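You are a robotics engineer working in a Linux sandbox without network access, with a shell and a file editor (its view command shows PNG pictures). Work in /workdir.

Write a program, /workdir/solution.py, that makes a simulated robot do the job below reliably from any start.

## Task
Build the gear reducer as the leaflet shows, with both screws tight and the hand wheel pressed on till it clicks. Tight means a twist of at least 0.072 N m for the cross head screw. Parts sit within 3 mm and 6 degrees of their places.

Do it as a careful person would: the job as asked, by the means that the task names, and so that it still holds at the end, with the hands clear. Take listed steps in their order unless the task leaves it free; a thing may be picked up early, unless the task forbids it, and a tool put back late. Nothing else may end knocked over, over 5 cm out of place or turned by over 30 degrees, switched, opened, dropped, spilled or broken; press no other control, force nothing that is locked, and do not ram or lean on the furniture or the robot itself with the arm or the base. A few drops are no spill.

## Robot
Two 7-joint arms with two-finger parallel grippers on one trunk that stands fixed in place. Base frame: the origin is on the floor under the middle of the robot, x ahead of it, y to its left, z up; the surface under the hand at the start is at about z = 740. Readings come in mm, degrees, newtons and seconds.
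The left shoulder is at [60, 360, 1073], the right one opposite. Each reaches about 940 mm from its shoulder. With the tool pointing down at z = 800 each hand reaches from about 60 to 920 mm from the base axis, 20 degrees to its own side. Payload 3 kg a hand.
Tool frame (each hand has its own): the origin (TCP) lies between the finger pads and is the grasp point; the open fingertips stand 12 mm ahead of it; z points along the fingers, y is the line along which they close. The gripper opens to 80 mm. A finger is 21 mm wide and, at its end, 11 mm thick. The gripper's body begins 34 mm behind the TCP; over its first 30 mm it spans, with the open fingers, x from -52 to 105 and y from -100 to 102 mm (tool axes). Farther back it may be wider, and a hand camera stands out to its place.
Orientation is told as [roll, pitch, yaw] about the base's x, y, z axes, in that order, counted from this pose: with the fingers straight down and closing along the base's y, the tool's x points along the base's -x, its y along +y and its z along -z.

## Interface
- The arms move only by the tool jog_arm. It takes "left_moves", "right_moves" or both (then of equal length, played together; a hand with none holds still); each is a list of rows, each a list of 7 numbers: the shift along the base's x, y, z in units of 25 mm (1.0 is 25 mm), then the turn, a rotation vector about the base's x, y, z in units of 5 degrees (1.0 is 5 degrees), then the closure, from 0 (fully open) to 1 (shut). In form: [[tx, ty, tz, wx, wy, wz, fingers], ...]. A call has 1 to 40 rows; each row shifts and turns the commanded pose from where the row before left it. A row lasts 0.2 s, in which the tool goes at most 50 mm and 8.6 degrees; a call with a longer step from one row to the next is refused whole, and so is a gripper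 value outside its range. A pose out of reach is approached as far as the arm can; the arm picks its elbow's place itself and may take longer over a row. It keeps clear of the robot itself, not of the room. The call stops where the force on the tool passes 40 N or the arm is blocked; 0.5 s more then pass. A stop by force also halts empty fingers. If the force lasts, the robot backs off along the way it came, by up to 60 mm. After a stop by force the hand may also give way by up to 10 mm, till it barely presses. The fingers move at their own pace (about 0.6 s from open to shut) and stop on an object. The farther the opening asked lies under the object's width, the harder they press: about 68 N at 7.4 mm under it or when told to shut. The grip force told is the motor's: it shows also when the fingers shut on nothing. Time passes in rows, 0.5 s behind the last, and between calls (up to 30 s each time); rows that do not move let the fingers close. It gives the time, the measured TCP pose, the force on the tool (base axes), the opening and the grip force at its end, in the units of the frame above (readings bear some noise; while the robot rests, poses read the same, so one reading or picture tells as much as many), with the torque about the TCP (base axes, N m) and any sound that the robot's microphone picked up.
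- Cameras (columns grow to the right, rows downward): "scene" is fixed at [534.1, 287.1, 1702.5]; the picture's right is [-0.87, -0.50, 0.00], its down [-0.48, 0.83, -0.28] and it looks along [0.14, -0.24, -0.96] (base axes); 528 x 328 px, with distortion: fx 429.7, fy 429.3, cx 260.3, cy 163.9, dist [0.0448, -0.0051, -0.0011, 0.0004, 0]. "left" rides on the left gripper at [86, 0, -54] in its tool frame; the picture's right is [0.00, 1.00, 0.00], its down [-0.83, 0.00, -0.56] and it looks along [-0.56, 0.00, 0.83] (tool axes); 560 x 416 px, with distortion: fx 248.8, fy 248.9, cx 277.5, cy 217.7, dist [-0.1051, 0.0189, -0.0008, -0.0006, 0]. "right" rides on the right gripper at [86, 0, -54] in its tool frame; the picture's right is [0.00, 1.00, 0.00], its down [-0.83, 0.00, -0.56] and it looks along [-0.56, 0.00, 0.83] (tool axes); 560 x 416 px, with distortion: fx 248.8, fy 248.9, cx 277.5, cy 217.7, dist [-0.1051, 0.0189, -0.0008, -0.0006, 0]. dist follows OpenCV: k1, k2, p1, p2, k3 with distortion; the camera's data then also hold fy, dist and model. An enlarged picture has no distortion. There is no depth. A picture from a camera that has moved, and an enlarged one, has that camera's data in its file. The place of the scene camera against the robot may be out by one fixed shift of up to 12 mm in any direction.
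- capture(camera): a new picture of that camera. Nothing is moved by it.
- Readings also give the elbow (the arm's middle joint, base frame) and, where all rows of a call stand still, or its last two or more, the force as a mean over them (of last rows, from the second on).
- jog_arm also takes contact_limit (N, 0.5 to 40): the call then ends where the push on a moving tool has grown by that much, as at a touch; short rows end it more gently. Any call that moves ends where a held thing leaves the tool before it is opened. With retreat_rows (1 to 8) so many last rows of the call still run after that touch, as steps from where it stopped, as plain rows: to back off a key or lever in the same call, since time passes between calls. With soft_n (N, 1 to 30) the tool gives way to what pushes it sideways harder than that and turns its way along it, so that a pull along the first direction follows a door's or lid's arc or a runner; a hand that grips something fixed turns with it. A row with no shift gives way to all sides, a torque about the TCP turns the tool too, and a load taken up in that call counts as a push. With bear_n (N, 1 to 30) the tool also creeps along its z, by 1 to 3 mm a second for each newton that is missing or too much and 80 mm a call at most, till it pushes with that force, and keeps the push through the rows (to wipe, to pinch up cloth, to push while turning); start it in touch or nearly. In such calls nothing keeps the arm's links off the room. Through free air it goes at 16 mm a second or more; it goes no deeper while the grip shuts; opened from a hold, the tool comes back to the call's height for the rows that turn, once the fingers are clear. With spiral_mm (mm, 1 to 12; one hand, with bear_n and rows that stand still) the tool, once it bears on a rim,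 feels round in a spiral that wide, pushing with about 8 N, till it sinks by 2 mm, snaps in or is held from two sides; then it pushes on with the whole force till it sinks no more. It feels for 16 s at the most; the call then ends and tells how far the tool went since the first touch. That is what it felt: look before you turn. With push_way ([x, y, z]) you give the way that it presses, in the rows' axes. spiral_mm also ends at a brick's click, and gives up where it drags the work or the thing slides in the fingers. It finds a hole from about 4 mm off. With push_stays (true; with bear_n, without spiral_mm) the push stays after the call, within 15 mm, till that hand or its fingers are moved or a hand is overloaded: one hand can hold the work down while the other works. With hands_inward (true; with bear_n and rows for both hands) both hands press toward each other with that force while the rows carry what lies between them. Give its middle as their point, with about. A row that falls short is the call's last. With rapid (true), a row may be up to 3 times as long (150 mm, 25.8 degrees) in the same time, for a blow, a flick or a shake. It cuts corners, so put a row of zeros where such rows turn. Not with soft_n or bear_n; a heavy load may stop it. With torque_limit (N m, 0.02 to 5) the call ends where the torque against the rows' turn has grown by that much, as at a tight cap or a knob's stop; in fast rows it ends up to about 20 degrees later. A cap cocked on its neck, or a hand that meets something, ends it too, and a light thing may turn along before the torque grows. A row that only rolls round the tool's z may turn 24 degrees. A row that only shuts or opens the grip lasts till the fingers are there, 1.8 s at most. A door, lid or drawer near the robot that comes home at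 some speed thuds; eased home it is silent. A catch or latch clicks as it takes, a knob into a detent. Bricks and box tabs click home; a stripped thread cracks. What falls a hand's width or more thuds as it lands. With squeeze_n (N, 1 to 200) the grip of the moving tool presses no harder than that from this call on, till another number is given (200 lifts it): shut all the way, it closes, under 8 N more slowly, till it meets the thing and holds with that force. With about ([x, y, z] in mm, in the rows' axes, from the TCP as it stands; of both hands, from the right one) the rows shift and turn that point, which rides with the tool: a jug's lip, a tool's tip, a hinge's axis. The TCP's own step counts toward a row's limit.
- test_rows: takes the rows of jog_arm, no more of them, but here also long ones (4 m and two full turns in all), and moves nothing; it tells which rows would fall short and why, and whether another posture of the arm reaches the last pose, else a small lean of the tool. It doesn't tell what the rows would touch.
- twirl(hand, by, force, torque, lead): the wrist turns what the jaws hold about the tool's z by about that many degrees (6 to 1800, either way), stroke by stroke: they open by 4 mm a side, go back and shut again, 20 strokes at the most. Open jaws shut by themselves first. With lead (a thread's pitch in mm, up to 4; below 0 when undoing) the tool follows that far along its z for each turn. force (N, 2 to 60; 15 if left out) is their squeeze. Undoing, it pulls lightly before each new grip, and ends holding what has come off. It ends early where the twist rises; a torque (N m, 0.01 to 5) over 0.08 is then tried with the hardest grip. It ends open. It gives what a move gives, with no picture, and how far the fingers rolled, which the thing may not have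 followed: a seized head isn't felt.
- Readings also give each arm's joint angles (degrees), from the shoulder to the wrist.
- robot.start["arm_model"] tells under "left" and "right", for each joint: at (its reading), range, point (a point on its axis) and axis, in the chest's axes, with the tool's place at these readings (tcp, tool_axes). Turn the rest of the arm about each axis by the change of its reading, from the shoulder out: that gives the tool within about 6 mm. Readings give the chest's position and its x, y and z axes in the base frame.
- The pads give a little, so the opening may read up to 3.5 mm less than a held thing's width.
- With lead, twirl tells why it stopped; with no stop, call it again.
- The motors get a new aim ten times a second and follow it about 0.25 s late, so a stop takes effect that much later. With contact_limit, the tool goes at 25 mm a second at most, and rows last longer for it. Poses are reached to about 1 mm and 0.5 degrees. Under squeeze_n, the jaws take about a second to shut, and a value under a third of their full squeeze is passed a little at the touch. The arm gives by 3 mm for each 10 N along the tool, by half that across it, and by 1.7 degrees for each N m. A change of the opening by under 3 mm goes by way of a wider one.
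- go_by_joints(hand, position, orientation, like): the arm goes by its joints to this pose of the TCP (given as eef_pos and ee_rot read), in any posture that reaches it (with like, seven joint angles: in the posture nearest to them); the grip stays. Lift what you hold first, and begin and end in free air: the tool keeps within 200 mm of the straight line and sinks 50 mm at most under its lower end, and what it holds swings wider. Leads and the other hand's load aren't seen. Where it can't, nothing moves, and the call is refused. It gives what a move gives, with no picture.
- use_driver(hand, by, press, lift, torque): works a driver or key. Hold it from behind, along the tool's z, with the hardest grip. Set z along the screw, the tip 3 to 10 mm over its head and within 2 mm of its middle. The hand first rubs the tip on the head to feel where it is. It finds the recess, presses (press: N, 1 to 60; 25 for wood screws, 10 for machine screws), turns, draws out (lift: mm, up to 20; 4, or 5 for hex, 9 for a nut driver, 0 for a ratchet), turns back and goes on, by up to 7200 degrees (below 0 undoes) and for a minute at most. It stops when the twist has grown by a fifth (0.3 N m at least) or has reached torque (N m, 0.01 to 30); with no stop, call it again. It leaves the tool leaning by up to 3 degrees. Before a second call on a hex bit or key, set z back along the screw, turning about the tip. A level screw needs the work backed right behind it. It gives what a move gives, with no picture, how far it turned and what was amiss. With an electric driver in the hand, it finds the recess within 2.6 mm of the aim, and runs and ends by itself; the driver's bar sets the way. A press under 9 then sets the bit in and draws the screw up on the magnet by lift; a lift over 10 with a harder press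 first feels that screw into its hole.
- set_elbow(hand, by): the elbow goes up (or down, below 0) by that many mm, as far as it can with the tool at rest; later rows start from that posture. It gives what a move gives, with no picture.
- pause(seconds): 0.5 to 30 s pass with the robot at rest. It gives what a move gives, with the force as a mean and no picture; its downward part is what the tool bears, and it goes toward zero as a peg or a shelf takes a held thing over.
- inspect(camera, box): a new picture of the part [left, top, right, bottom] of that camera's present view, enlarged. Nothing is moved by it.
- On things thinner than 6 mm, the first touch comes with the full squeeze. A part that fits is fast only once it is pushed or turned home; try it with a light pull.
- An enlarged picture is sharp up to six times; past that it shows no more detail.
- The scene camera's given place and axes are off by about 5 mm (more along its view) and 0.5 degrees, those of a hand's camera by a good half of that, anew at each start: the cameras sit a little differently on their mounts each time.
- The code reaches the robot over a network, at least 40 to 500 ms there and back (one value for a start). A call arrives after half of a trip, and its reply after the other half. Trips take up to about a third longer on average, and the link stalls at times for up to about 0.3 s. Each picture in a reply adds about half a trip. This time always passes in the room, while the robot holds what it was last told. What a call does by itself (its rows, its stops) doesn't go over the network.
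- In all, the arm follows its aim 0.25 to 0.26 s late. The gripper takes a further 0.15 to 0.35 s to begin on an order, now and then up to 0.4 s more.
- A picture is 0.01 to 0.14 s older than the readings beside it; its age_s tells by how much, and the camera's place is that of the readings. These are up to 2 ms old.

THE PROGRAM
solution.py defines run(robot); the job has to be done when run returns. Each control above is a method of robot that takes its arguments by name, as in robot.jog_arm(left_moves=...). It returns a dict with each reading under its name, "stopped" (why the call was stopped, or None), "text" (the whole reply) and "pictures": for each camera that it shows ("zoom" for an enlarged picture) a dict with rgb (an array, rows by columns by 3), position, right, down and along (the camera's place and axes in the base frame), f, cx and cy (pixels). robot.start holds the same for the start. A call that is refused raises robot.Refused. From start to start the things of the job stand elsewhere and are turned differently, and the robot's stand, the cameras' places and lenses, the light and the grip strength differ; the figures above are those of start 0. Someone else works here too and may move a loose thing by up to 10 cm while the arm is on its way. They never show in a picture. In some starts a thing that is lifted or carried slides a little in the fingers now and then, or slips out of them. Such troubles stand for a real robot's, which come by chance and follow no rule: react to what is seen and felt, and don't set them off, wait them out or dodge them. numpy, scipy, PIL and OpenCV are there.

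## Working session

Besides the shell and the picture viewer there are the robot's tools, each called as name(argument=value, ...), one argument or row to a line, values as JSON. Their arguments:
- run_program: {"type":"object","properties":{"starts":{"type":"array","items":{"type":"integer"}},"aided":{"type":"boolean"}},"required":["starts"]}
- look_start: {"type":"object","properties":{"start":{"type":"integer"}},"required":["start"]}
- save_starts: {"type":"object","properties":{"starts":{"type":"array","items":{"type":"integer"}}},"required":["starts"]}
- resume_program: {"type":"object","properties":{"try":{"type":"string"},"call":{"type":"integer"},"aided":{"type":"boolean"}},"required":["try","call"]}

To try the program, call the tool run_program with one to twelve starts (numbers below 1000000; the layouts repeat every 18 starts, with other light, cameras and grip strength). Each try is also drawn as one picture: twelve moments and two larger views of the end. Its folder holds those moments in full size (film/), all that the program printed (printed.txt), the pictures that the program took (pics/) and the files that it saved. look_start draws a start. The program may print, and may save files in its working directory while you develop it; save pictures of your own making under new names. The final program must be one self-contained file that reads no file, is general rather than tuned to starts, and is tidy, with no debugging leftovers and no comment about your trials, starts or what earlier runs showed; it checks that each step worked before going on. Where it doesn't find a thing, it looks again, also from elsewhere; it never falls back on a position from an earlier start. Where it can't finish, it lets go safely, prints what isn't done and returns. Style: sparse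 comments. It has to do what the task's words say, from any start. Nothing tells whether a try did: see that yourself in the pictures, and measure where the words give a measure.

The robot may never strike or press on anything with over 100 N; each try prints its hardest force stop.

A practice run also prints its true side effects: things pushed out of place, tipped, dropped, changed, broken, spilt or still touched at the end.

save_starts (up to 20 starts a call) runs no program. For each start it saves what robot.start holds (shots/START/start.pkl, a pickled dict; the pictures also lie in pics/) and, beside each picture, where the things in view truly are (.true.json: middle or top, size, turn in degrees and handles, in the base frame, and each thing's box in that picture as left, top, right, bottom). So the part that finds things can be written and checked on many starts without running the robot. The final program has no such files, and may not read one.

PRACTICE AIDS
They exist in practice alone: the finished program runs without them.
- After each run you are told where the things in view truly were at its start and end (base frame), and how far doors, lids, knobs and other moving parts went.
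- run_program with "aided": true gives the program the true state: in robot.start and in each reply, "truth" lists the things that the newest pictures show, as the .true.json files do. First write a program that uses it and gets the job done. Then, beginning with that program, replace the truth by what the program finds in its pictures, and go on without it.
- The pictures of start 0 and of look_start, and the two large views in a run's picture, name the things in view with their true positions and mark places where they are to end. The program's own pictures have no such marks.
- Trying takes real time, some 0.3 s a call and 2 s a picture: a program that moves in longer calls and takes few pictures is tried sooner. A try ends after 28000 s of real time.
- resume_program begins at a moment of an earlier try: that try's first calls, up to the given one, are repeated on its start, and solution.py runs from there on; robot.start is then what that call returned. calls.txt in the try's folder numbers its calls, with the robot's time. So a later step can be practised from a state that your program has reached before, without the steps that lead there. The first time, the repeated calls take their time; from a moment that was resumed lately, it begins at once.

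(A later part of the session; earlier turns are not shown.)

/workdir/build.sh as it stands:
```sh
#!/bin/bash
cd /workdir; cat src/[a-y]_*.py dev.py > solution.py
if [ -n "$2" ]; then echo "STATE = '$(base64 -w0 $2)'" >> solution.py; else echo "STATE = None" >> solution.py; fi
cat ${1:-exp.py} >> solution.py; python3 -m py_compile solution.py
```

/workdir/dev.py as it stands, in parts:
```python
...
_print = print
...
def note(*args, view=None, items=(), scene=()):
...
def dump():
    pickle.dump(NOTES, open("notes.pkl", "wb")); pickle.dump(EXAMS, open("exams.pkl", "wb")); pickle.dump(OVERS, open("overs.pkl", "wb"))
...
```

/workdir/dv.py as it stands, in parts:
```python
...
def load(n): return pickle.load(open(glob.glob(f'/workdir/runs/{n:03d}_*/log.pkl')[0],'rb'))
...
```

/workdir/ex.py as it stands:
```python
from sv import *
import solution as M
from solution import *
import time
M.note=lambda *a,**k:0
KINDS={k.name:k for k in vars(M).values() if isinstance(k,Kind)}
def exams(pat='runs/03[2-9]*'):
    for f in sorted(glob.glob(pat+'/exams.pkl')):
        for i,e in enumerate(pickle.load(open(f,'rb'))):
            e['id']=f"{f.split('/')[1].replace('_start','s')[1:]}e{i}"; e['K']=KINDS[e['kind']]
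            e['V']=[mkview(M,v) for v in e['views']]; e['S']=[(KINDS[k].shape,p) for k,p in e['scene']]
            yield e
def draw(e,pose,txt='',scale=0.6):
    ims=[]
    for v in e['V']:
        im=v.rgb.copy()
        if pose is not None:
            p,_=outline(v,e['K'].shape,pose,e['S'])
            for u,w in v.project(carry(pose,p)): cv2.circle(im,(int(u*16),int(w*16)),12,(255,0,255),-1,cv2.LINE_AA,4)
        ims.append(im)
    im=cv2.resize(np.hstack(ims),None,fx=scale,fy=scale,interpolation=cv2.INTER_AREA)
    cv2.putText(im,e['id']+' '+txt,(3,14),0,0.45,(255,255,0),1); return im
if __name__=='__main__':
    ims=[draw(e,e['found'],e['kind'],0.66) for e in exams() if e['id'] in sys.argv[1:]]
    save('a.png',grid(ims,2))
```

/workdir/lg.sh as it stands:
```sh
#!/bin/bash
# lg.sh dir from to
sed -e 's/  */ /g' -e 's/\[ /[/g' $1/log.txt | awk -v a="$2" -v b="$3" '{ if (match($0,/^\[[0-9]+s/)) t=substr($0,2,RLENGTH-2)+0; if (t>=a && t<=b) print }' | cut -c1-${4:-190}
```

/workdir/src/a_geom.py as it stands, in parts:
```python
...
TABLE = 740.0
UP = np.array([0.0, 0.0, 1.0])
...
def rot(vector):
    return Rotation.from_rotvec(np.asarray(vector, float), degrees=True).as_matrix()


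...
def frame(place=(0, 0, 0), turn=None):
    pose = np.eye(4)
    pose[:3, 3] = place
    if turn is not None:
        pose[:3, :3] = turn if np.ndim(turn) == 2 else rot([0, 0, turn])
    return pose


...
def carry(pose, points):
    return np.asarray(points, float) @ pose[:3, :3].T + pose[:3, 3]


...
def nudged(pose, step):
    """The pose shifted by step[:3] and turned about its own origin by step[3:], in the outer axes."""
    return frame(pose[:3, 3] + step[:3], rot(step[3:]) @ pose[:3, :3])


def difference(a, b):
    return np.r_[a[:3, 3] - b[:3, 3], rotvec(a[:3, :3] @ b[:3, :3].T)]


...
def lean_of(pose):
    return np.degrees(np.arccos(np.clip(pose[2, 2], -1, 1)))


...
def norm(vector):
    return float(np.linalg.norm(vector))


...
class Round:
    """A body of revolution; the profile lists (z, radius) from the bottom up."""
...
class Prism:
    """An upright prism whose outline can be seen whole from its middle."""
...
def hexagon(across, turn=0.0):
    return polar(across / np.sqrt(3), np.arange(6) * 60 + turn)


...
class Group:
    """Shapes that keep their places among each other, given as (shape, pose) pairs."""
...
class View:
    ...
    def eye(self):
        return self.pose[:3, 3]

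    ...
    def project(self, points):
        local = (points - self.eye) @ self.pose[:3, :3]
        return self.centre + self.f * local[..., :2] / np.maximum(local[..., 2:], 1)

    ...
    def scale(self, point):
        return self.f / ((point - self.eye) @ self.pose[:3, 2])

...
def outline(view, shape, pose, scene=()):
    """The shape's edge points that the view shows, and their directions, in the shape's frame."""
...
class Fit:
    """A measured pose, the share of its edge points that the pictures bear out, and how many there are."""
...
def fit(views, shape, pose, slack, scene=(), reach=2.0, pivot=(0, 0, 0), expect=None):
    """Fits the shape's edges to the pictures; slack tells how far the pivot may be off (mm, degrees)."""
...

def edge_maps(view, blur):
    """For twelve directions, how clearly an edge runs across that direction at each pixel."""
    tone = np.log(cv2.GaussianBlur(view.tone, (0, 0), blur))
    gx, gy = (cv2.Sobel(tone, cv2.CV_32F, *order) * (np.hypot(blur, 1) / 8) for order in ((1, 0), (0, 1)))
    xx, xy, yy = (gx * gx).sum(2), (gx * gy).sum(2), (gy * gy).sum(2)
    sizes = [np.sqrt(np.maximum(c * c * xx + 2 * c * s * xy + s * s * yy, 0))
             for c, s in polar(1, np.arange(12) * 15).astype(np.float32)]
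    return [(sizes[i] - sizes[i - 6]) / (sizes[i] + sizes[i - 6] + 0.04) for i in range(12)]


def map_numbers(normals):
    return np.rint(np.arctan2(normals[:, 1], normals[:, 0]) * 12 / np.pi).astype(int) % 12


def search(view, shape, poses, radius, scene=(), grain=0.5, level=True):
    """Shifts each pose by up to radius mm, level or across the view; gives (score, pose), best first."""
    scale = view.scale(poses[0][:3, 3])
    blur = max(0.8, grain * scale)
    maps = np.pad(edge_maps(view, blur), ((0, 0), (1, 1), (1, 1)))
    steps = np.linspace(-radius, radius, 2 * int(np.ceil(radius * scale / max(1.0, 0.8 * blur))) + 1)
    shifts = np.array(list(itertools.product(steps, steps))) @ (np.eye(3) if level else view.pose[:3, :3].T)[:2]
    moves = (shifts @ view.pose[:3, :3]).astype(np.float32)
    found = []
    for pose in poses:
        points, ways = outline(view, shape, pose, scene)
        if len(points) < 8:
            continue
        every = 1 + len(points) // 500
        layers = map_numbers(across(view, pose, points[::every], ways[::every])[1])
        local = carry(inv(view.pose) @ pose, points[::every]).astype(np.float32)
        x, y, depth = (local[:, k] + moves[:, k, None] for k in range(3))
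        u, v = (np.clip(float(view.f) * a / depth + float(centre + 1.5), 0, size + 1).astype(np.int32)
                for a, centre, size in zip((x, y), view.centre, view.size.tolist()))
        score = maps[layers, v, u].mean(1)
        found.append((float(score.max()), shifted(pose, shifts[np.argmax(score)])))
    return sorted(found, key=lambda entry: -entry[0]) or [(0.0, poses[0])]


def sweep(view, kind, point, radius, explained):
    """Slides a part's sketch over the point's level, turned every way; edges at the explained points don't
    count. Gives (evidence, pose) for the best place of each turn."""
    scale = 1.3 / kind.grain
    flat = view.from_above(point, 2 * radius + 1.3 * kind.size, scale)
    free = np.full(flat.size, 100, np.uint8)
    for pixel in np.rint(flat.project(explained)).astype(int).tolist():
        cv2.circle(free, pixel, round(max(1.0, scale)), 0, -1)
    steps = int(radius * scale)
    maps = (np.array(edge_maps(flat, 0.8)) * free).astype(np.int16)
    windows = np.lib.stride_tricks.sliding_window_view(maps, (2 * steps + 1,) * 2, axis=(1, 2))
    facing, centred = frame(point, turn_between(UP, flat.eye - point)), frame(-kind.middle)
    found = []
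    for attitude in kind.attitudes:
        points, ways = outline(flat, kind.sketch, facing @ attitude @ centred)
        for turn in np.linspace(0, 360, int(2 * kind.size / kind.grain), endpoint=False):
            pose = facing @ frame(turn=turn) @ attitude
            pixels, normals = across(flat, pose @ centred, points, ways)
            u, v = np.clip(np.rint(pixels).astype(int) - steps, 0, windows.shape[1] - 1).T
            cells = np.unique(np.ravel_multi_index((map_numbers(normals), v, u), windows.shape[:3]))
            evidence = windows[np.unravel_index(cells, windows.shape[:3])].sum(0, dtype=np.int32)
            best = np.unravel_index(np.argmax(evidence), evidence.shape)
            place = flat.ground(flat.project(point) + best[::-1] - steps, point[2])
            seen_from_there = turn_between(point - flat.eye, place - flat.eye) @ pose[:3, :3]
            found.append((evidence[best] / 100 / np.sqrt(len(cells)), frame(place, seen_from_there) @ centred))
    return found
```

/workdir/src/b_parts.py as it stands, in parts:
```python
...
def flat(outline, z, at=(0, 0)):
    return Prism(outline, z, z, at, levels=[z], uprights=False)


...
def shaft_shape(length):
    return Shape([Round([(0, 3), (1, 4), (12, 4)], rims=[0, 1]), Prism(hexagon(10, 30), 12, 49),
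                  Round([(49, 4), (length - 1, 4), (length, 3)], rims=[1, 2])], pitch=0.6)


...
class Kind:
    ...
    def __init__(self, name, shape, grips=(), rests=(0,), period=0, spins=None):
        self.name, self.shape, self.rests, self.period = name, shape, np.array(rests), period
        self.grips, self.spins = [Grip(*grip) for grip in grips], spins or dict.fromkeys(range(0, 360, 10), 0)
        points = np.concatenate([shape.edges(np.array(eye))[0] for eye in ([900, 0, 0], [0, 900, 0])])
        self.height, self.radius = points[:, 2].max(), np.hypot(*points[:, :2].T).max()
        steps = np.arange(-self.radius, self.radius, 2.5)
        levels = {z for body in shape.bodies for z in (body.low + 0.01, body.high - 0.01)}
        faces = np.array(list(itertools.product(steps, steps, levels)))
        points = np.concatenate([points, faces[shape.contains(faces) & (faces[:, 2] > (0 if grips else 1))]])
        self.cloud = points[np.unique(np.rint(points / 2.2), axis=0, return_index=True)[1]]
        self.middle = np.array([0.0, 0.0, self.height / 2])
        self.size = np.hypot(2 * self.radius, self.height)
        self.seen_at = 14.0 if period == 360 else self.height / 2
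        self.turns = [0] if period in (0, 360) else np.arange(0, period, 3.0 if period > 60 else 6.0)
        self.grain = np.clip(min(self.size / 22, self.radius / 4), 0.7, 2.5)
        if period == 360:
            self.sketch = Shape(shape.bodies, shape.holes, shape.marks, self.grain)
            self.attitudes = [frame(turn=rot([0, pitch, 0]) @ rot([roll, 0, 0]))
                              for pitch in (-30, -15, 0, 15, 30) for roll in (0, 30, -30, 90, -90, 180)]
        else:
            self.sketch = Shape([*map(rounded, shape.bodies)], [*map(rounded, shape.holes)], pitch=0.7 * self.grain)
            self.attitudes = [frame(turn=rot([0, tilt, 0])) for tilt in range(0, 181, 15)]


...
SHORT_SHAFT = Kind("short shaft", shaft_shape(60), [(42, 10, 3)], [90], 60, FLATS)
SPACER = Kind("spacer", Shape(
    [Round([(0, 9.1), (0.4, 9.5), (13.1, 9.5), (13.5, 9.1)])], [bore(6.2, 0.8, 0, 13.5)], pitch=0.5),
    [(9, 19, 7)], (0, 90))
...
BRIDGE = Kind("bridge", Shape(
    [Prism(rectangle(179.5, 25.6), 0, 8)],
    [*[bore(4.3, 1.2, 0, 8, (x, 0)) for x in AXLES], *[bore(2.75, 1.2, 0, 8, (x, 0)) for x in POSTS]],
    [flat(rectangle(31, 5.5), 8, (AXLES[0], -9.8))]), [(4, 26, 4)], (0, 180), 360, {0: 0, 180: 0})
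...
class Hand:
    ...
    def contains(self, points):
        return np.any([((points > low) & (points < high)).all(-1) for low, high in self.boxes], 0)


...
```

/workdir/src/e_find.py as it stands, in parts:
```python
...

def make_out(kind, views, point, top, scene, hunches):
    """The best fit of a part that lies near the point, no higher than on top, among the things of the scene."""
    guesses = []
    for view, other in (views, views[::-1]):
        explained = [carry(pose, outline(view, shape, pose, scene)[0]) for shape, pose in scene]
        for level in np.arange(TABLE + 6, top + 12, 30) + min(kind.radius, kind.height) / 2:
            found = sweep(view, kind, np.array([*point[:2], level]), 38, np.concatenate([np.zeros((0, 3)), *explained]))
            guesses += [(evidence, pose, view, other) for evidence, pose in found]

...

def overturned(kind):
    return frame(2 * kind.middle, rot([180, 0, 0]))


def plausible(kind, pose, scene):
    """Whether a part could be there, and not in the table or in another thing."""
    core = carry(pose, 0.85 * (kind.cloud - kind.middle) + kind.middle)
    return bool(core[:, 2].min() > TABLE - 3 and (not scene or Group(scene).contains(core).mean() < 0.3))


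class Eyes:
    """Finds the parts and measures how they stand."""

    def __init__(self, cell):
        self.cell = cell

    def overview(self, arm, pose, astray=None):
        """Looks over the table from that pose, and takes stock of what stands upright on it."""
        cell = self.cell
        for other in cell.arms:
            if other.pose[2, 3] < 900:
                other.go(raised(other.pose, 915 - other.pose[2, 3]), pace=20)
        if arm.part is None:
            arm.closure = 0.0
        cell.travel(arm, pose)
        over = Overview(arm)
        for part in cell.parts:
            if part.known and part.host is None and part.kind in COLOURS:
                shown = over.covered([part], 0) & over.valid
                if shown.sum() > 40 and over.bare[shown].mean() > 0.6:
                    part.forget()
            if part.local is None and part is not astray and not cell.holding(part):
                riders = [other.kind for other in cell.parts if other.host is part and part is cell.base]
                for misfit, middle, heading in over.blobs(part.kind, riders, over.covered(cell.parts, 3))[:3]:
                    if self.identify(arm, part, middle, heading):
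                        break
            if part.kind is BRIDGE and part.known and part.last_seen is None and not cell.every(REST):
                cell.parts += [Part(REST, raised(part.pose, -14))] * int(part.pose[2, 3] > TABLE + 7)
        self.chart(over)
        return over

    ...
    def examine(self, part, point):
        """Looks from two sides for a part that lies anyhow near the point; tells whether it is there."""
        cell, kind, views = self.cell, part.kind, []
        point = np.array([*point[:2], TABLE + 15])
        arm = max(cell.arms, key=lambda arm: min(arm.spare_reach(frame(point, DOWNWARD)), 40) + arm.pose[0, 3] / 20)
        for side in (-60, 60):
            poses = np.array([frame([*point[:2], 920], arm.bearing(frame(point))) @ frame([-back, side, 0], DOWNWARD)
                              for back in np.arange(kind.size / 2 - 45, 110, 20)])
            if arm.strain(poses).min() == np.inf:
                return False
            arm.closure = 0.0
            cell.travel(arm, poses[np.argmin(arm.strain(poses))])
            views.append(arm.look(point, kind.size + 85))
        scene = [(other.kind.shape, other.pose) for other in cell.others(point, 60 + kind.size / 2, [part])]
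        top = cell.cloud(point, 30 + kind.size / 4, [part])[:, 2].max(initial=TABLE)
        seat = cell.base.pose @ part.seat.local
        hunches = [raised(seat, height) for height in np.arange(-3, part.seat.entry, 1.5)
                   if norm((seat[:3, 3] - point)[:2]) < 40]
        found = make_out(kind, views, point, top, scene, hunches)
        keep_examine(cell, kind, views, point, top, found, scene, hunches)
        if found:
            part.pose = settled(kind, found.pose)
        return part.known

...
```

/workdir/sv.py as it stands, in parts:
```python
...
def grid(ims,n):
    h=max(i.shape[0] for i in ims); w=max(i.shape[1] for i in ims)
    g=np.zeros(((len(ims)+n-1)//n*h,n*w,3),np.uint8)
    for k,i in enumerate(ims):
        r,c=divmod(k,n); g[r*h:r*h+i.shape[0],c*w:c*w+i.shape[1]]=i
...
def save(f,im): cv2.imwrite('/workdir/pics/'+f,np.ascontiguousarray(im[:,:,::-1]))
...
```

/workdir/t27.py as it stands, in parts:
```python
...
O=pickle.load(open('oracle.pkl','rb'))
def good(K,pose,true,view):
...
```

```bash
cd /workdir && python3 - <<'EOF'
def sub(p,a,b):
    s=open(p).read(); assert s.count(a)==1,(p,a,s.count(a)); open(p,'w').write(s.replace(a,b))
sub('src/a_geom.py','''def edge_maps(view, blur):
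    """For twelve directions, how clearly an edge runs across that direction at each pixel."""''','''@functools.lru_cache(4)
def edge_maps(view, blur):
    """For twelve directions, how clearly an edge runs across that direction at each pixel."""''')
sub('src/a_geom.py','''    return [(sizes[i] - sizes[i - 6]) / (sizes[i] + sizes[i - 6] + 0.04) for i in range(12)]
''','''    maps = np.array([(sizes[i] - sizes[i - 6]) / (sizes[i] + sizes[i - 6] + 0.04) for i in range(12)])
    maps[:, [0, -1]] = maps[:, :, [0, -1]] = 0
    return maps
''')
sub('src/a_geom.py','''    scale = view.scale(poses[0][:3, 3])
    blur = max(0.8, grain * scale)
    maps = np.pad(edge_maps(view, blur), ((0, 0), (1, 1), (1, 1)))
    steps = np.linspace(-radius, radius, 2 * int(np.ceil(radius * scale / max(1.0, 0.8 * blur))) + 1)
    shifts = np.array(list(itertools.product(steps, steps))) @ (np.eye(3) if level else view.pose[:3, :3].T)[:2]
    moves = (shifts @ view.pose[:3, :3]).astype(np.float32)
    found = []
''','''    scale = view.scale(poses[0][:3, 3])
    blur = max(0.8, round(grain * scale, 1))
    steps = np.linspace(-radius, radius, 2 * int(np.ceil(radius * scale / max(1.0, 0.8 * blur))) + 1)
    shifts = np.array(list(itertools.product(steps, steps))) @ (np.eye(3) if level else view.pose[:3, :3].T)[:2]
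    return scan(view, edge_maps(view, blur), shape, poses, shifts, scene)


def scan(view, maps, shape, poses, shifts, scene):
    moves, found = (shifts @ view.pose[:3, :3]).astype(np.float32), []
''')
sub('src/a_geom.py','float(centre + 1.5), 0, size + 1)','float(centre + 0.5), 0, size - 1)')
sub('src/a_geom.py','''    maps = (np.array(edge_maps(flat, 0.8)) * free).astype(np.int16)
''','''    maps = (100 * unexplained(flat, 0.8, explained, max(1.0, scale))).astype(np.int16)
''')
sub('src/a_geom.py','''    free = np.full(flat.size, 100, np.uint8)
    for pixel in np.rint(flat.project(explained)).astype(int).tolist():
        cv2.circle(free, pixel, round(max(1.0, scale)), 0, -1)
''','')
sub('src/a_geom.py','''def map_numbers(normals):''','''def unexplained(view, blur, explained, width):
    """The edge maps without what lies within so many pixels of the explained points."""
    free = np.ones(view.size[::-1], np.uint8)
    for pixel in np.rint(view.project(explained)).astype(int).tolist():
        cv2.circle(free, pixel, round(width), 0, -1)
    return edge_maps(view, blur) * free


def map_numbers(normals):''')
EOF
./build.sh exp0.py
cat > t28.py <<'EOF'
from ex import *
from t27a import good,O
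import os
for n,e in enumerate(exams()):
    if e['id'] not in O or n%2!=int(sys.argv[1]) or e['id'] in('32s6e10','32s6e11','32s6e12','32s6e13'): continue
    K,views,scene,point,top=e['K'],e['V'],e['S'],e['point'],e['top']; t0=time.time()
    ex=[np.concatenate([np.zeros((0,3))]+[carry(pose, outline(view, shape, pose, scene)[0]) for shape, pose in scene]) for view in views]
    cf=f'cache/{e["id"]}.pkl'
    if os.path.exists(cf): guesses=pickle.load(open(cf,'rb'))
    else:
        guesses=[]
        for i in (0,1):
            for level in np.arange(TABLE + 6, top + 12, 30) + min(K.radius, K.height) / 2:
                guesses += [(evidence, pose, i) for evidence, pose in sweep(views[i], K, np.array([*point[:2], level]), 38, ex[i])]
        guesses.sort(key=lambda g:-g[0]); pickle.dump(guesses[:3000],open(cf,'wb'))
    tried=[]; rows=[]; t0=time.time()
    sc=views[0].scale(point)
    maps=[unexplained(v,max(0.8,0.7*K.grain*sc),x,sc) for v,x in zip(views,ex)]
    for ev,pose,i in guesses:
        ends = carry(pose, [K.middle, K.middle + [0, 0, 15], K.middle + [15 * (K is BRIDGE), 0, 0]])
        if not tried or np.abs(ends-np.array(tried)).max((1,2)).min()>5:
            tried.append(ends); view,other=views[i],views[1-i]
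            ray = (view.eye - ends[0]) / (view.eye[2] - ends[0, 2]); side=np.cross(other.eye-view.eye,UP); side/=norm(side)
            shifts=np.array([ray*h+side*s for h in np.arange(-21,22,1.5) for s in np.arange(-2,2.1,0.5)*K.grain])
            s2,p2=scan(other,maps[1-i],K.sketch,[pose],shifts,())[0]
            g=good(K,p2,O[e['id']],view) and abs(carry(p2,K.middle)[2]-carry(O[e['id']],K.middle)[2])<8
            rows.append((ev,s2,plausible(K,p2,scene),g))
            if len(tried)==100: break
    r=np.array(rows,float); out=[]
    for key in (r[:,0],r[:,0]*r[:,2],r[:,0]*r[:,1]*r[:,2],r[:,1]*r[:,2]):
        o=np.argsort(-key); k=np.flatnonzero(r[o,3]*(key[o]>0)); out.append(k[0]+1 if len(k) else -1)
    M._print(e['id'],K.name,e['stray']['tilt'],'ranks',*out,f'{time.time()-t0:.1f}s',flush=True)
EOF
head -10 t27.py > t27a.py; sed -i '$d' t27a.py; tail -2 t27a.py; mkdir -p cache
export OMP_NUM_THREADS=1 OPENBLAS_NUM_THREADS=1; (python3 t28.py 0 > o0.txt & python3 t28.py 1 > o1.txt; wait); sort o0.txt o1.txt
```

```text
    if K is BRIDGE: c=min(c,pose[:3,0]@true[:3,0])
    return d<4+K.size/30 and c>np.cos(np.radians(22)) and abs(a[2]-b[2])<24
32s3e0 bush 180 ranks 1 1 1 1 1.3s
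32s3e1 bush 180 ranks 1 1 1 1 1.5s
32s4e0 bush 0 ranks 1 1 1 1 1.4s
32s4e1 bush 0 ranks 1 1 1 1 1.7s
32s4e10 output gear 0 ranks 1 -1 -1 -1 1.6s
32s4e11 bridge 0 ranks 1 1 1 1 2.4s
32s4e12 screw 180 ranks 6 1 1 1 1.4s
32s4e13 screw 180 ranks 5 4 2 2 1.0s
32s4e14 screw 180 ranks 5 5 2 1 1.3s
32s4e15 screw 180 ranks 8 2 2 1 1.1s
32s4e16 hand wheel 0 ranks 1 1 1 1 1.3s
32s4e2 bush 180 ranks 2 2 2 2 2.1s
32s4e3 input shaft 90 ranks 1 1 1 2 1.4s
32s4e4 input shaft 0 ranks 3 1 1 1 1.4s
32s4e5 short shaft 0 ranks 15 6 1 1 1.4s
32s4e6 short shaft 0 ranks 14 14 1 1 1.1s
32s4e7 spacer 0 ranks 23 -1 -1 -1 2.3s
32s4e8 double gear 0 ranks 1 1 1 4 2.1s
32s4e9 pinion 0 ranks 1 1 1 1 1.8s
32s5e0 bush 0 ranks 5 5 1 1 1.4s
32s5e1 bush 0 ranks 1 1 1 1 1.4s
32s5e10 double gear 125 ranks 2 1 1 1 1.4s
32s5e2 input shaft 0 ranks 2 2 1 1 1.3s
32s5e3 short shaft 1 ranks 14 14 1 1 1.5s
32s5e4 short shaft 0 ranks 44 34 1 1 1.4s
32s5e5 spacer 31 ranks 1 1 1 1 1.9s
32s5e6 spacer 33 ranks 1 1 1 1 1.8s
32s5e7 spacer 35 ranks 1 1 1 1 1.8s
32s5e8 spacer 32 ranks 4 4 1 1 1.6s
32s5e9 spacer 32 ranks 13 11 3 3 1.7s
32s6e0 bush 14 ranks 5 5 1 1 1.4s
32s6e1 bush 16 ranks 16 15 1 1 1.3s
32s6e14 screw 0 ranks -1 -1 -1 -1 1.4s
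32s6e15 screw 78 ranks 5 2 2 5 0.9s
32s6e16 hand wheel 90 ranks 2 2 4 3 1.5s
32s6e17 hand wheel 0 ranks 1 1 1 1 1.0s
32s6e2 input shaft 90 ranks 1 1 1 1 1.6s
32s6e3 short shaft 0 ranks 8 4 1 1 1.1s
32s6e4 short shaft 90 ranks 1 1 2 1 1.1s
32s6e5 spacer 29 ranks 1 1 1 1 1.5s
32s6e6 double gear 0 ranks 1 1 1 2 1.4s
32s6e7 pinion 0 ranks 65 39 4 3 1.3s
32s6e8 output gear 0 ranks 10 10 11 17 1.4s
32s6e9 bridge 0 ranks 1 1 1 1 1.7s
```

```bash
cd /workdir && ./lg.sh runs/032_start6 457 575 170 | grep -v suspect; ./lg.sh runs/032_start6 457 575 170 | grep -E "short shaft" | grep -oE " n[0-9]{3} " | tr -d '\n'
```

```text
[457s #184] made out short shaft [(np.float64(0.73), 767, 0), (np.float64(0.77), 767, 180), (np.float64(0.78), 767, 180), (np.float64(0.73), 767, 0), (np.float64(0.73), 7
[457s #184] n057 examine 3 short shaft 0.78 [862.21 302.34 773.27] 179.67
[457s #184] n058 examine 3 short shaft 0.78 [862.21 302.34 773.27] 179.67
 truth [([860.0, 303.0, 774.0], -112.0, 0)]
[474s #186] n059 locate short shaft 0.33 0.82 [-0.51 1.24 0.88 0.32 0.5 -55.14]
[477s #187] pick short shaft left 20.96 -15.99 [-5.12 -18.64 0. ] 55.61 [-0. 0. 10.5] 42.00 179.30
[482s #190] gripped 9.00 [0.4 -0.2 0. ] -0.13
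[484s #192] n060 in hand short shaft 0.42 0.71 [-0.24 0.04 -0.73 -0.08 -0.44 -0.15]
[484s #192] set down 15.21 [686.16 466. 764.87] 111.00
[509s #204] made out short shaft [(np.float64(0.68), 910, 90), (np.float64(0.63), 910, 90)]
[509s #204] n061 examine 4 short shaft 0.68 [657.3 474.5 744.23] 90.06
[509s #204] n062 examine 4 short shaft 0.68 [657.3 474.5 744.23] 90.06
 truth [([657.0, 475.0, 745.0], -110.0, 90)]
[522s #206] n063 locate short shaft 0.49 0.79 [0.2 0.51 0.35 0.79 0.42 0.04]
[524s #207] pick short shaft left 31.63 -20.22 [14.77 40.1 0. ] 34.01 [-6. 0. 9.] 42.00 90.74
 <jog_arm #209> stopped in row 5 (left hand): the force on the tool changed by as much as was asked; the commanded pose now lies on the row's line, as far along as the to
 at [670.2, 469.6, 755.8] [-0.2, 42.7, -20.4] F [-0.6, -0.1, 0.4] T [0.03, -0.02, -0.03] 19.4
[531s #211] gripped 9.70 [0.3 0. 0.7] 0.63
[540s #214] n064 in hand short shaft 0.39 0.86 [0.03 0.02 0.93 0.03 -0.42 0.31]
[540s #215] n065 base 0.43 0.71 [0.38 1.39 -0.47 -0.04 -0.32 -0.36]
[548s #217] bear 5 [-0.27 -0.59 1.87 -0.18 -0.23 0.03] [-0.6 0.2 4.9]
[550s #219] n066 in hand short shaft 0.36 0.80 [0.15 0. -0.36 -0.16 -1.19 -0.09]
[550s #219] landed [0.47 -0.02 2.13 1.32 0.08 0.22]
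[554s #222] n067 base 0.47 0.81 [0.34 -1.05 1.2 -0.12 -0. -0.3 ]
[554s #222] n068 lift short shaft 0.32 0.79 1.50 [0.05 0.15 0.82 0.33 0.65 0.42]
 truth reducer base [644.0, 18.0, 769.0] foot/top [740.0, 799.0] yaw -96.0 tilt 0
 truth short shaft [640.0, -16.0, 780.0] foot/top [750.0, 810.0] yaw -56.0 tilt 0
[554s #223] n069 gauge short shaft 0.36 0.81 [1.85 0.32 0.06 0.32 -0.21 0.01] 63.43
[554s #223] ===== fitting the spacer
[567s #226] n070 locate spacer 0.65 0.83 [-0.66 0.58 -0.07 0.23 -0.45 -0.04]
[570s #227] pick spacer right 6.61 49.97 [0. -0. 0.] 230.45 [0. 0. 9.] 9.00 0.00
[575s #230] gripped 17.20 [-1. 0.1 0. ] -0.36
 at [633.6, -32.3, 864.5] [0.2, 0.0, 61.6] F [0.5, -0.3, -0.8] T [-0.03, 0.0, 0.0] 0.0
!!!!! Trying again: the spacer slipped out of the fingers.
 n057  n058  n059  n060  n061  n062  n063  n064  n066  n068  n069 
```

```bash
cd /workdir && python3 - <<'EOF'
import pickle,numpy as np,cv2
from sv import *
N=pickle.load(open('runs/032_start6/notes.pkl','rb'))
ims=[]
for i in (63,64,66,60):
    ims.append(N[i]['rgb']); ims.append(cv2.imread(f'runs/032_start6/n{i:03d}.jpg')[:,:,::-1])
save('a.png',grid(ims[0::2][:3]+ims[1::2][:3],3))
EOF
```

```text
(no output)
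```

View /workdir/pics/a.png

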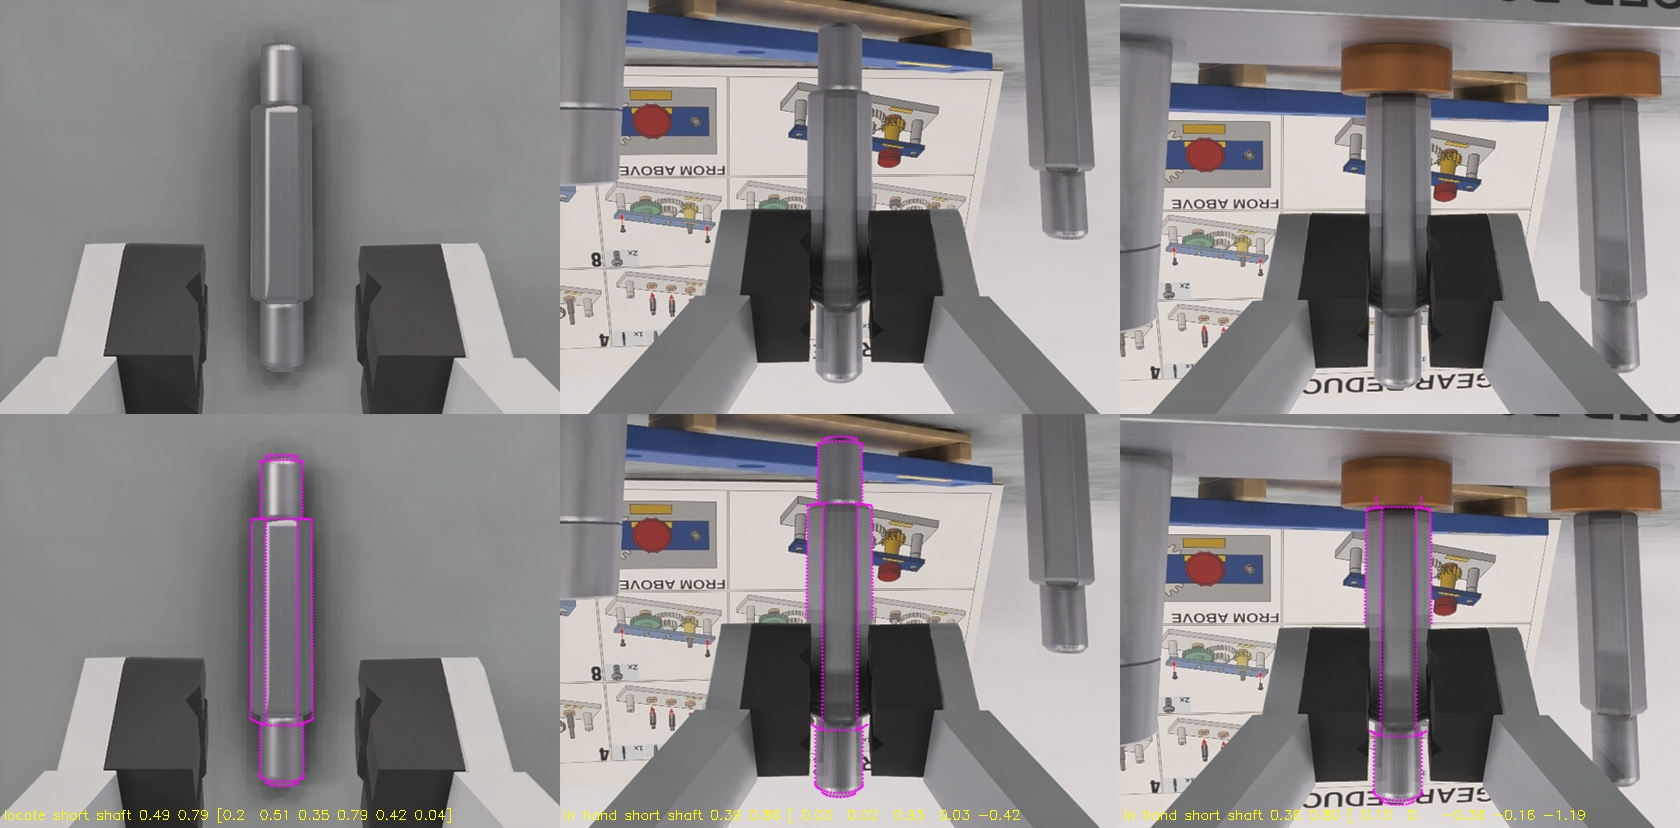

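```bash
cd /workdir && python3 - <<'EOF'
def sub(p,a,b):
    s=open(p).read(); assert s.count(a)==1,(p,a,s.count(a)); open(p,'w').write(s.replace(a,b))
sub('src/b_parts.py','''Prism(hexagon(10, 30), 12, 49),
                  Round([(49, 4), (length - 1, 4), (length, 3)], rims=[1, 2])], pitch=0.6)''','''Prism(hexagon(9.9, 30), 12, 47),
                  Prism(hexagon(8.1, 30), 47, 48.4, levels=[48.4], uprights=False),
                  Round([(48.4, 3.95), (length - 1, 3.95), (length, 3)], rims=[1, 2])], pitch=0.6)''')
sub('src/b_parts.py','Round([(0, 3), (1, 4), (12, 4)]','Round([(0, 3), (1, 3.95), (12, 3.95)]')
sub('src/b_parts.py','''        self.middle = np.array([0.0, 0.0, self.height / 2])
''','''        bulk = np.mgrid[-1:1:24j, -1:1:24j, 0.04:0.96:12j].reshape(3, -1).T * np.abs(points).max(0)
        self.bulk = bulk[shape.contains(bulk)]
        self.middle = np.array([0.0, 0.0, self.height / 2])
''')
s=open('src/e_find.py').read()
a=s.index('def make_out('); b=s.index('class Eyes:')
s=s[:a]+'''def overturned(kind):
    return frame(2 * kind.middle, rot([180, 0, 0]))


def guess_poses(kind, views, point, top, scene):
    """Rough poses, best first, for a part near the point and no higher than on top. Each is found in one
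    view and ranged in the other; edges of the known things of the scene don't count."""
    explained = [np.concatenate([np.zeros((0, 3)), *[carry(pose, outline(view, shape, pose, scene)[0])
                                                     for shape, pose in scene]]) for view in views]
    scale = views[0].scale(point)
    maps = [unexplained(view, max(0.8, 0.7 * kind.grain * scale), known, scale) for view, known in zip(views, explained)]
    levels = np.arange(TABLE + 6, top + 12, 30) + min(kind.radius, kind.height) / 2
    found = [(evidence, pose, i) for i in (0, 1) for level in levels
             for evidence, pose in sweep(views[i], kind, np.array([*point[:2], level]), 38, explained[i])]
    aside = np.cross(views[1].eye - views[0].eye, UP)
    aside = np.outer(np.arange(-2, 2.1, 0.5) * kind.grain, aside / norm(aside))
    guesses = []
    for evidence, pose, i in distinct(kind, found, 100):
        ray = views[i].eye - carry(pose, kind.middle)
        shifts = (np.outer(np.arange(-21, 22, 1.5), ray / ray[2])[:, None] + aside).reshape(-1, 3)
        score, pose = scan(views[1 - i], maps[1 - i], kind.sketch, [pose], shifts, ())[0]
        guesses.append((evidence * score, pose))
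    return [pose for _, pose in distinct(kind, guesses, 14)]


def distinct(kind, entries, most):
    """The best of the (score, pose, ...) entries, without those whose pose is like a better one's."""
    marks, kept = np.full((1, 3, 3), np.inf), []
    for entry in sorted(entries, key=lambda entry: -entry[0]):
        mark = carry(entry[1], kind.middle + [[0, 0, 0], [0, 0, 15], [15 * (kind is BRIDGE), 0, 0]])
        if len(kept) < most and np.abs(mark - marks).max((1, 2)).min() > 4:
            marks = np.r_[marks, [mark]]
            kept.append(entry)
    return kept


def make_out(kind, views, guesses, scene):
    """The best fit that grows from the guesses, if the pictures bear it out."""
    def merit(found):
        bulk = carry(found.pose, kind.bulk)
        buried = np.mean((bulk[:, 2] < TABLE - 2) | (bool(scene) and Group(scene).contains(bulk)))
        return (found.support - 0.3) * found.count ** 0.25 if buried < 0.4 else -np.inf

    def refined(pose, shape, reach):
        # The views don't quite agree, so each of them has its own say as well.
        pose = fit(views, shape, pose, [4, 4, 4, 10, 10, 10], scene, reach, kind.middle).pose @ frame(kind.middle)
        fits = [fit([view], shape, pose @ frame(-kind.middle), [3, 3, 3, 2, 2, 2], scene, 1.5, kind.middle)
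                for view in views]
        step = sum(difference(found.pose @ frame(kind.middle), pose) for found in fits) / 4
        count = sum(found.count for found in fits)
        support = sum(found.support * found.count for found in fits) / max(count, 1)
        return Fit(nudged(pose, step) @ frame(-kind.middle), support, count)

    fits = []
    for pose in guesses:
        rough = fit(views, kind.sketch, pose, [4, 4, 4, 12, 12, 12], scene, 2 * kind.grain, kind.middle)
        pose = search(views[0], kind.shape, [rough.pose @ frame(turn=turn) for turn in kind.turns], 1.5)[0][1]
        fits.append(refined(pose, kind.shape, 2.0))
    best = max(fits, key=merit)
    if kind is SHORT_SHAFT:
        both = [best, refined(best.pose @ overturned(kind), kind.shape, 2.0)]
        best = max(both, key=lambda found: found.support + 0.2 * found.pose[2, 2])
        note("ends", [(round(float(f.support), 3), round(lean_of(f.pose))) for f in both])
    if kind is SPACER and best.pose[:3, 2] @ [-0.3, 0, 1] < 0:
        best.pose = best.pose @ overturned(kind)
    note("made out", kind.name, [(i, round(float(f.support), 2), f.count, round(lean_of(f.pose))) for i, f in sorted(enumerate(fits), key=lambda e: -merit(e[1]))[:4]])
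    return best if best.support > 0.62 and merit(best) > 0 else None


'''+s[b:]
open('src/e_find.py','w').write(s)
sub('src/e_find.py','''        found = make_out(kind, views, point, top, scene, hunches)
''','''        guesses = [search(view, kind.sketch, hunches, 2, scene)[0][1] for view in views if hunches]
        found = make_out(kind, views, guesses + guess_poses(kind, views, point, top, scene), scene)
''')
EOF
./build.sh exp0.py
cat > t29.py <<'EOF'
from ex import *
import os
from t27a import O
LOG=[]; M.note=lambda *a,**k:LOG.append(a)
only=sys.argv[2:]
for n,e in enumerate(exams()):
    if not e.get('stray') or e['id'] in('32s6e10','32s6e11','32s6e12','32s6e13'): continue
    if (only and not any(o==e['id'] or o==e['kind'] for o in only)) or (int(sys.argv[1])<2 and n%2!=int(sys.argv[1])): continue
    K,views,scene,point,top=e['K'],e['V'],e['S'],e['point'],e['top']; t0=time.time(); LOG.clear()
    cf=f'cache/g{e["id"]}.pkl'
    if os.path.exists(cf): G=pickle.load(open(cf,'rb'))
    else:
        G=[search(view, K.sketch, e['hunches'], 2, scene)[0][1] for view in views if e['hunches']]+guess_poses(K,views,point,top,scene); pickle.dump(G,open(cf,'wb'))
    t1=time.time(); f=make_out(K,views,G,scene); c=np.array(e['stray']['centre'])
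    ok=f and norm(carry(f.pose,K.middle)-c)<5 and abs(lean_of(f.pose)-e['stray']['tilt'])<10
    M._print(e['id'],'ok ' if ok else 'BAD',K.name,e['stray']['tilt'],f and ((carry(f.pose,K.middle)-c).round(1).tolist(),round(lean_of(f.pose))),*[l[-1] for l in LOG],f'{t1-t0:.0f}+{time.time()-t1:.0f}s',flush=True)
EOF
export OMP_NUM_THREADS=1 OPENBLAS_NUM_THREADS=1; (python3 t29.py 0 > o0.txt & python3 t29.py 1 > o1.txt; wait); sort o0.txt o1.txt
```

```text
32s3e0 ok  bush 180 ([1.1, -0.6, 1.3], 179) [(0, 0.8, 1043, 179), (4, 0.8, 1042, 179), (1, 0.8, 1043, 179), (3, 0.73, 935, 1)] 4+10s
32s3e1 ok  bush 180 ([0.2, 0.6, -0.9], 176) [(6, 0.84, 1018, 176), (2, 0.7, 938, 4), (0, 0.67, 1030, 179), (4, 0.67, 1030, 179)] 4+8s
32s4e0 ok  bush 0 ([0.5, 2.0, 1.6], 1) [(5, 0.83, 932, 1), (1, 0.83, 935, 1), (0, 0.83, 934, 1), (7, 0.83, 932, 1)] 4+11s
32s4e1 ok  bush 0 ([-0.0, -0.6, 0.6], 1) [(0, 0.82, 920, 1), (4, 0.82, 921, 1), (1, 0.52, 932, 44), (7, 0.51, 946, 32)] 4+13s
32s4e10 ok  output gear 0 ([-0.8, 0.4, -0.8], 0) [(11, 0.94, 1075, 0), (0, 0.91, 1075, 0), (4, 0.91, 1074, 0), (6, 0.91, 812, 180)] 2+27s
32s4e11 ok  bridge 0 ([0.1, -0.2, 0.1], 0) [(0, 0.92, 1961, 0), (2, 0.92, 1961, 0), (3, 0.92, 1961, 0), (1, 0.73, 1961, 59)] 10+8s
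32s4e12 ok  screw 180 ([0.2, -0.7, -2.3], 177) [(1, 0.72, 518, 177), (6, 0.49, 678, 43), (8, 0.44, 692, 64), (3, 0.42, 661, 45)] 2+7s
32s4e13 ok  screw 180 ([0.5, 2.3, 0.1], 180) [(1, 0.91, 516, 180), (4, 0.9, 516, 180), (2, 0.61, 621, 4), (13, 0.56, 522, 155)] 2+3s
32s4e14 ok  screw 180 ([0.8, 0.0, -1.3], 175) [(1, 0.73, 516, 175), (5, 0.6, 522, 158), (8, 0.53, 522, 155), (6, 0.53, 521, 164)] 3+4s
32s4e15 ok  screw 180 ([-1.8, -1.4, -1.1], 180) [(13, 0.89, 515, 180), (3, 0.88, 518, 180), (12, 0.54, 533, 160), (9, 0.52, 534, 150)] 2+3s
32s4e16 ok  hand wheel 0 ([1.2, 0.3, -1.5], 3) [(3, 0.84, 834, 3), (9, 0.83, 833, 0), (0, 0.83, 834, 1), (5, 0.83, 834, 1)] 2+4s
32s4e2 BAD bush 180 ([15.8, -28.4, 1.0], 0) [(13, 0.86, 940, 0), (0, 0.86, 940, 0), (11, 0.79, 1051, 179), (3, 0.79, 1049, 179)] 4+7s
32s4e3 ok  input shaft 90 ([0.1, 0.3, 0.0], 91) [(0, 0.81, 1072, 91), (2, 0.81, 1072, 91), (1, 0.7, 1052, 125), (4, 0.66, 969, 135)] 6+15s
32s4e4 ok  input shaft 0 ([0.2, -0.8, -1.2], 0) [(2, 0.89, 952, 0), (0, 0.88, 953, 0), (1, 0.88, 952, 0), (3, 0.64, 928, 179)] 13+13s
32s4e5 ok  short shaft 0 ([0.2, 1.6, 1.0], 0) [(0.841, 0), (0.842, 180)] [(4, 0.84, 926, 0), (7, 0.85, 886, 180), (10, 0.27, 625, 21), (0, 0.57, 180, 24)] 9+9s
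32s4e6 ok  short shaft 0 ([0.3, -0.2, 1.1], 1) [(0.655, 1), (0.692, 179)] [(0, 0.65, 840, 1), (1, 0.65, 840, 1), (7, 0.66, 771, 177), (5, 0.65, 841, 1)] 11+14s
32s4e7 ok  spacer 0 ([0.2, 0.4, -1.1], 1) [(1, 0.77, 677, 1), (0, 0.56, 740, 1), (6, 0.46, 726, 142), (9, 0.46, 724, 27)] 12+11s
32s4e8 ok  double gear 0 ([0.7, -0.4, 1.1], 0) [(2, 0.82, 1292, 0), (1, 0.82, 1292, 0), (10, 0.69, 737, 175), (0, 0.59, 1284, 1)] 9+45s
32s4e9 ok  pinion 0 ([0.2, -0.1, 1.8], 1) [(0, 0.85, 713, 1), (2, 0.64, 718, 3), (1, 0.5, 711, 7), (3, 0.46, 748, 13)] 2+19s
32s5e0 ok  bush 0 ([1.1, -1.0, -0.9], 3) [(11, 0.86, 918, 3), (1, 0.86, 919, 3), (2, 0.86, 919, 3), (4, 0.85, 919, 3)] 7+6s
32s5e1 ok  bush 0 ([-0.4, -0.2, 1.6], 0) [(2, 0.87, 938, 0), (3, 0.87, 938, 0), (12, 0.53, 872, 25), (9, 0.53, 945, 40)] 4+9s
32s5e10 BAD double gear 125 None [(0, 0.43, 847, 140), (2, 0.42, 880, 135), (7, 0.41, 804, 148), (9, 0.37, 772, 129)] 3+45s
32s5e2 ok  input shaft 0 ([-0.3, 0.1, -0.3], 0) [(0, 0.8, 899, 0), (1, 0.58, 904, 179), (3, 0.57, 830, 2), (10, 0.5, 931, 1)] 11+10s
32s5e3 ok  short shaft 1 ([0.1, -1.0, 0.8], 1) [(0.836, 179), (0.822, 1)] [(7, 0.84, 817, 179), (0, 0.82, 864, 1), (1, 0.64, 866, 1), (11, 0.59, 825, 171)] 12+15s
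32s5e4 ok  short shaft 0 ([-0.4, 0.7, 1.1], 0) [(0.866, 180), (0.837, 0)] [(4, 0.87, 881, 180), (2, 0.84, 921, 0), (5, 0.8, 883, 177), (1, 0.6, 899, 3)] 10+15s
32s5e5 ok  spacer 31 ([0.8, 0.7, -1.3], 31) [(1, 0.88, 1008, 31), (2, 0.88, 1006, 149), (4, 0.88, 1006, 149), (9, 0.88, 1007, 149)] 14+16s
32s5e6 ok  spacer 33 ([0.0, -0.5, -1.7], 32) [(2, 0.86, 998, 32), (7, 0.86, 999, 147), (10, 0.86, 999, 32), (3, 0.86, 998, 148)] 11+13s
32s5e7 ok  spacer 35 ([-0.3, -1.8, -0.1], 34) [(5, 0.88, 1003, 34), (9, 0.88, 1002, 146), (8, 0.88, 1003, 34), (3, 0.87, 1004, 146)] 12+13s
32s5e8 ok  spacer 32 ([-2.7, -0.2, 0.1], 29) [(15, 0.88, 1007, 29), (3, 0.88, 1007, 32), (2, 0.88, 1007, 148), (1, 0.88, 1006, 31)] 13+15s
32s5e9 ok  spacer 32 ([-0.6, 0.1, -2.2], 31) [(0, 0.89, 1009, 31), (1, 0.89, 1009, 31), (4, 0.88, 1007, 149), (3, 0.88, 1007, 32)] 11+10s
32s6e0 ok  bush 14 ([0.1, 0.7, 0.7], 14) [(7, 0.78, 925, 14), (2, 0.78, 925, 14), (10, 0.77, 925, 14), (5, 0.77, 925, 14)] 7+7s
32s6e1 ok  bush 16 ([0.8, -0.1, 0.3], 17) [(2, 0.84, 922, 17), (3, 0.84, 921, 17), (5, 0.84, 922, 17), (1, 0.84, 921, 17)] 7+10s
32s6e14 ok  screw 0 ([1.1, -0.4, -1.3], 5) [(0, 0.84, 634, 5), (1, 0.84, 635, 2), (4, 0.68, 551, 94), (7, 0.43, 522, 147)] 11+9s
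32s6e15 BAD screw 78 ([2.7, 2.3, 5.2], 79) [(9, 0.62, 694, 79), (7, 0.52, 519, 141), (12, 0.49, 694, 86), (8, 0.44, 520, 150)] 5+12s
32s6e16 ok  hand wheel 90 ([0.7, -0.8, -0.2], 89) [(3, 0.89, 717, 89), (0, 0.63, 803, 93), (8, 0.6, 800, 96), (12, 0.41, 760, 171)] 3+7s
32s6e17 ok  hand wheel 0 ([-0.3, -1.5, 0.6], 0) [(0, 0.86, 828, 0), (1, 0.76, 826, 7), (6, 0.7, 761, 180), (3, 0.7, 762, 180)] 3+4s
32s6e2 ok  input shaft 90 ([0.4, -0.5, 0.1], 90) [(5, 0.87, 1056, 90), (0, 0.86, 984, 90), (1, 0.86, 984, 90), (8, 0.86, 986, 89)] 5+9s
32s6e3 ok  short shaft 0 ([2.0, -0.5, -0.5], 0) [(0.82, 179), (0.804, 0)] [(11, 0.82, 820, 179), (6, 0.8, 828, 0), (13, 0.6, 563, 117), (7, 0.12, 638, 28)] 6+6s
32s6e4 ok  short shaft 90 ([0.8, -0.5, 0.3], 91) [(0.859, 91), (0.78, 89)] [(0, 0.86, 936, 91), (1, 0.85, 935, 91), (5, 0.85, 933, 90), (11, 0.7, 935, 87)] 3+7s
32s6e5 ok  spacer 29 ([1.3, 0.1, -0.3], 29) [(10, 0.85, 1007, 29), (9, 0.85, 1006, 151), (7, 0.84, 1004, 151), (8, 0.84, 1004, 151)] 10+14s
32s6e6 ok  double gear 0 ([1.8, 0.1, 0.2], 0) [(1, 0.85, 1369, 0), (4, 0.45, 1401, 8), (5, 0.36, 801, 153), (6, 0.36, 792, 155)] 2+39s
32s6e7 ok  pinion 0 ([0.1, 0.1, 0.2], 1) [(1, 0.82, 664, 1), (9, 0.82, 664, 1), (0, 0.81, 664, 1), (14, 0.36, 488, 166)] 8+24s
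32s6e8 ok  output gear 0 ([1.7, -1.2, 0.1], 1) [(9, 0.91, 977, 1), (1, 0.91, 977, 1), (11, 0.91, 977, 1), (0, 0.9, 977, 1)] 7+44s
32s6e9 ok  bridge 0 ([1.3, -0.9, 1.3], 1) [(4, 0.91, 1990, 1), (0, 0.91, 1990, 1), (12, 0.91, 1990, 1), (5, 0.73, 1989, 2)] 41+30s
```

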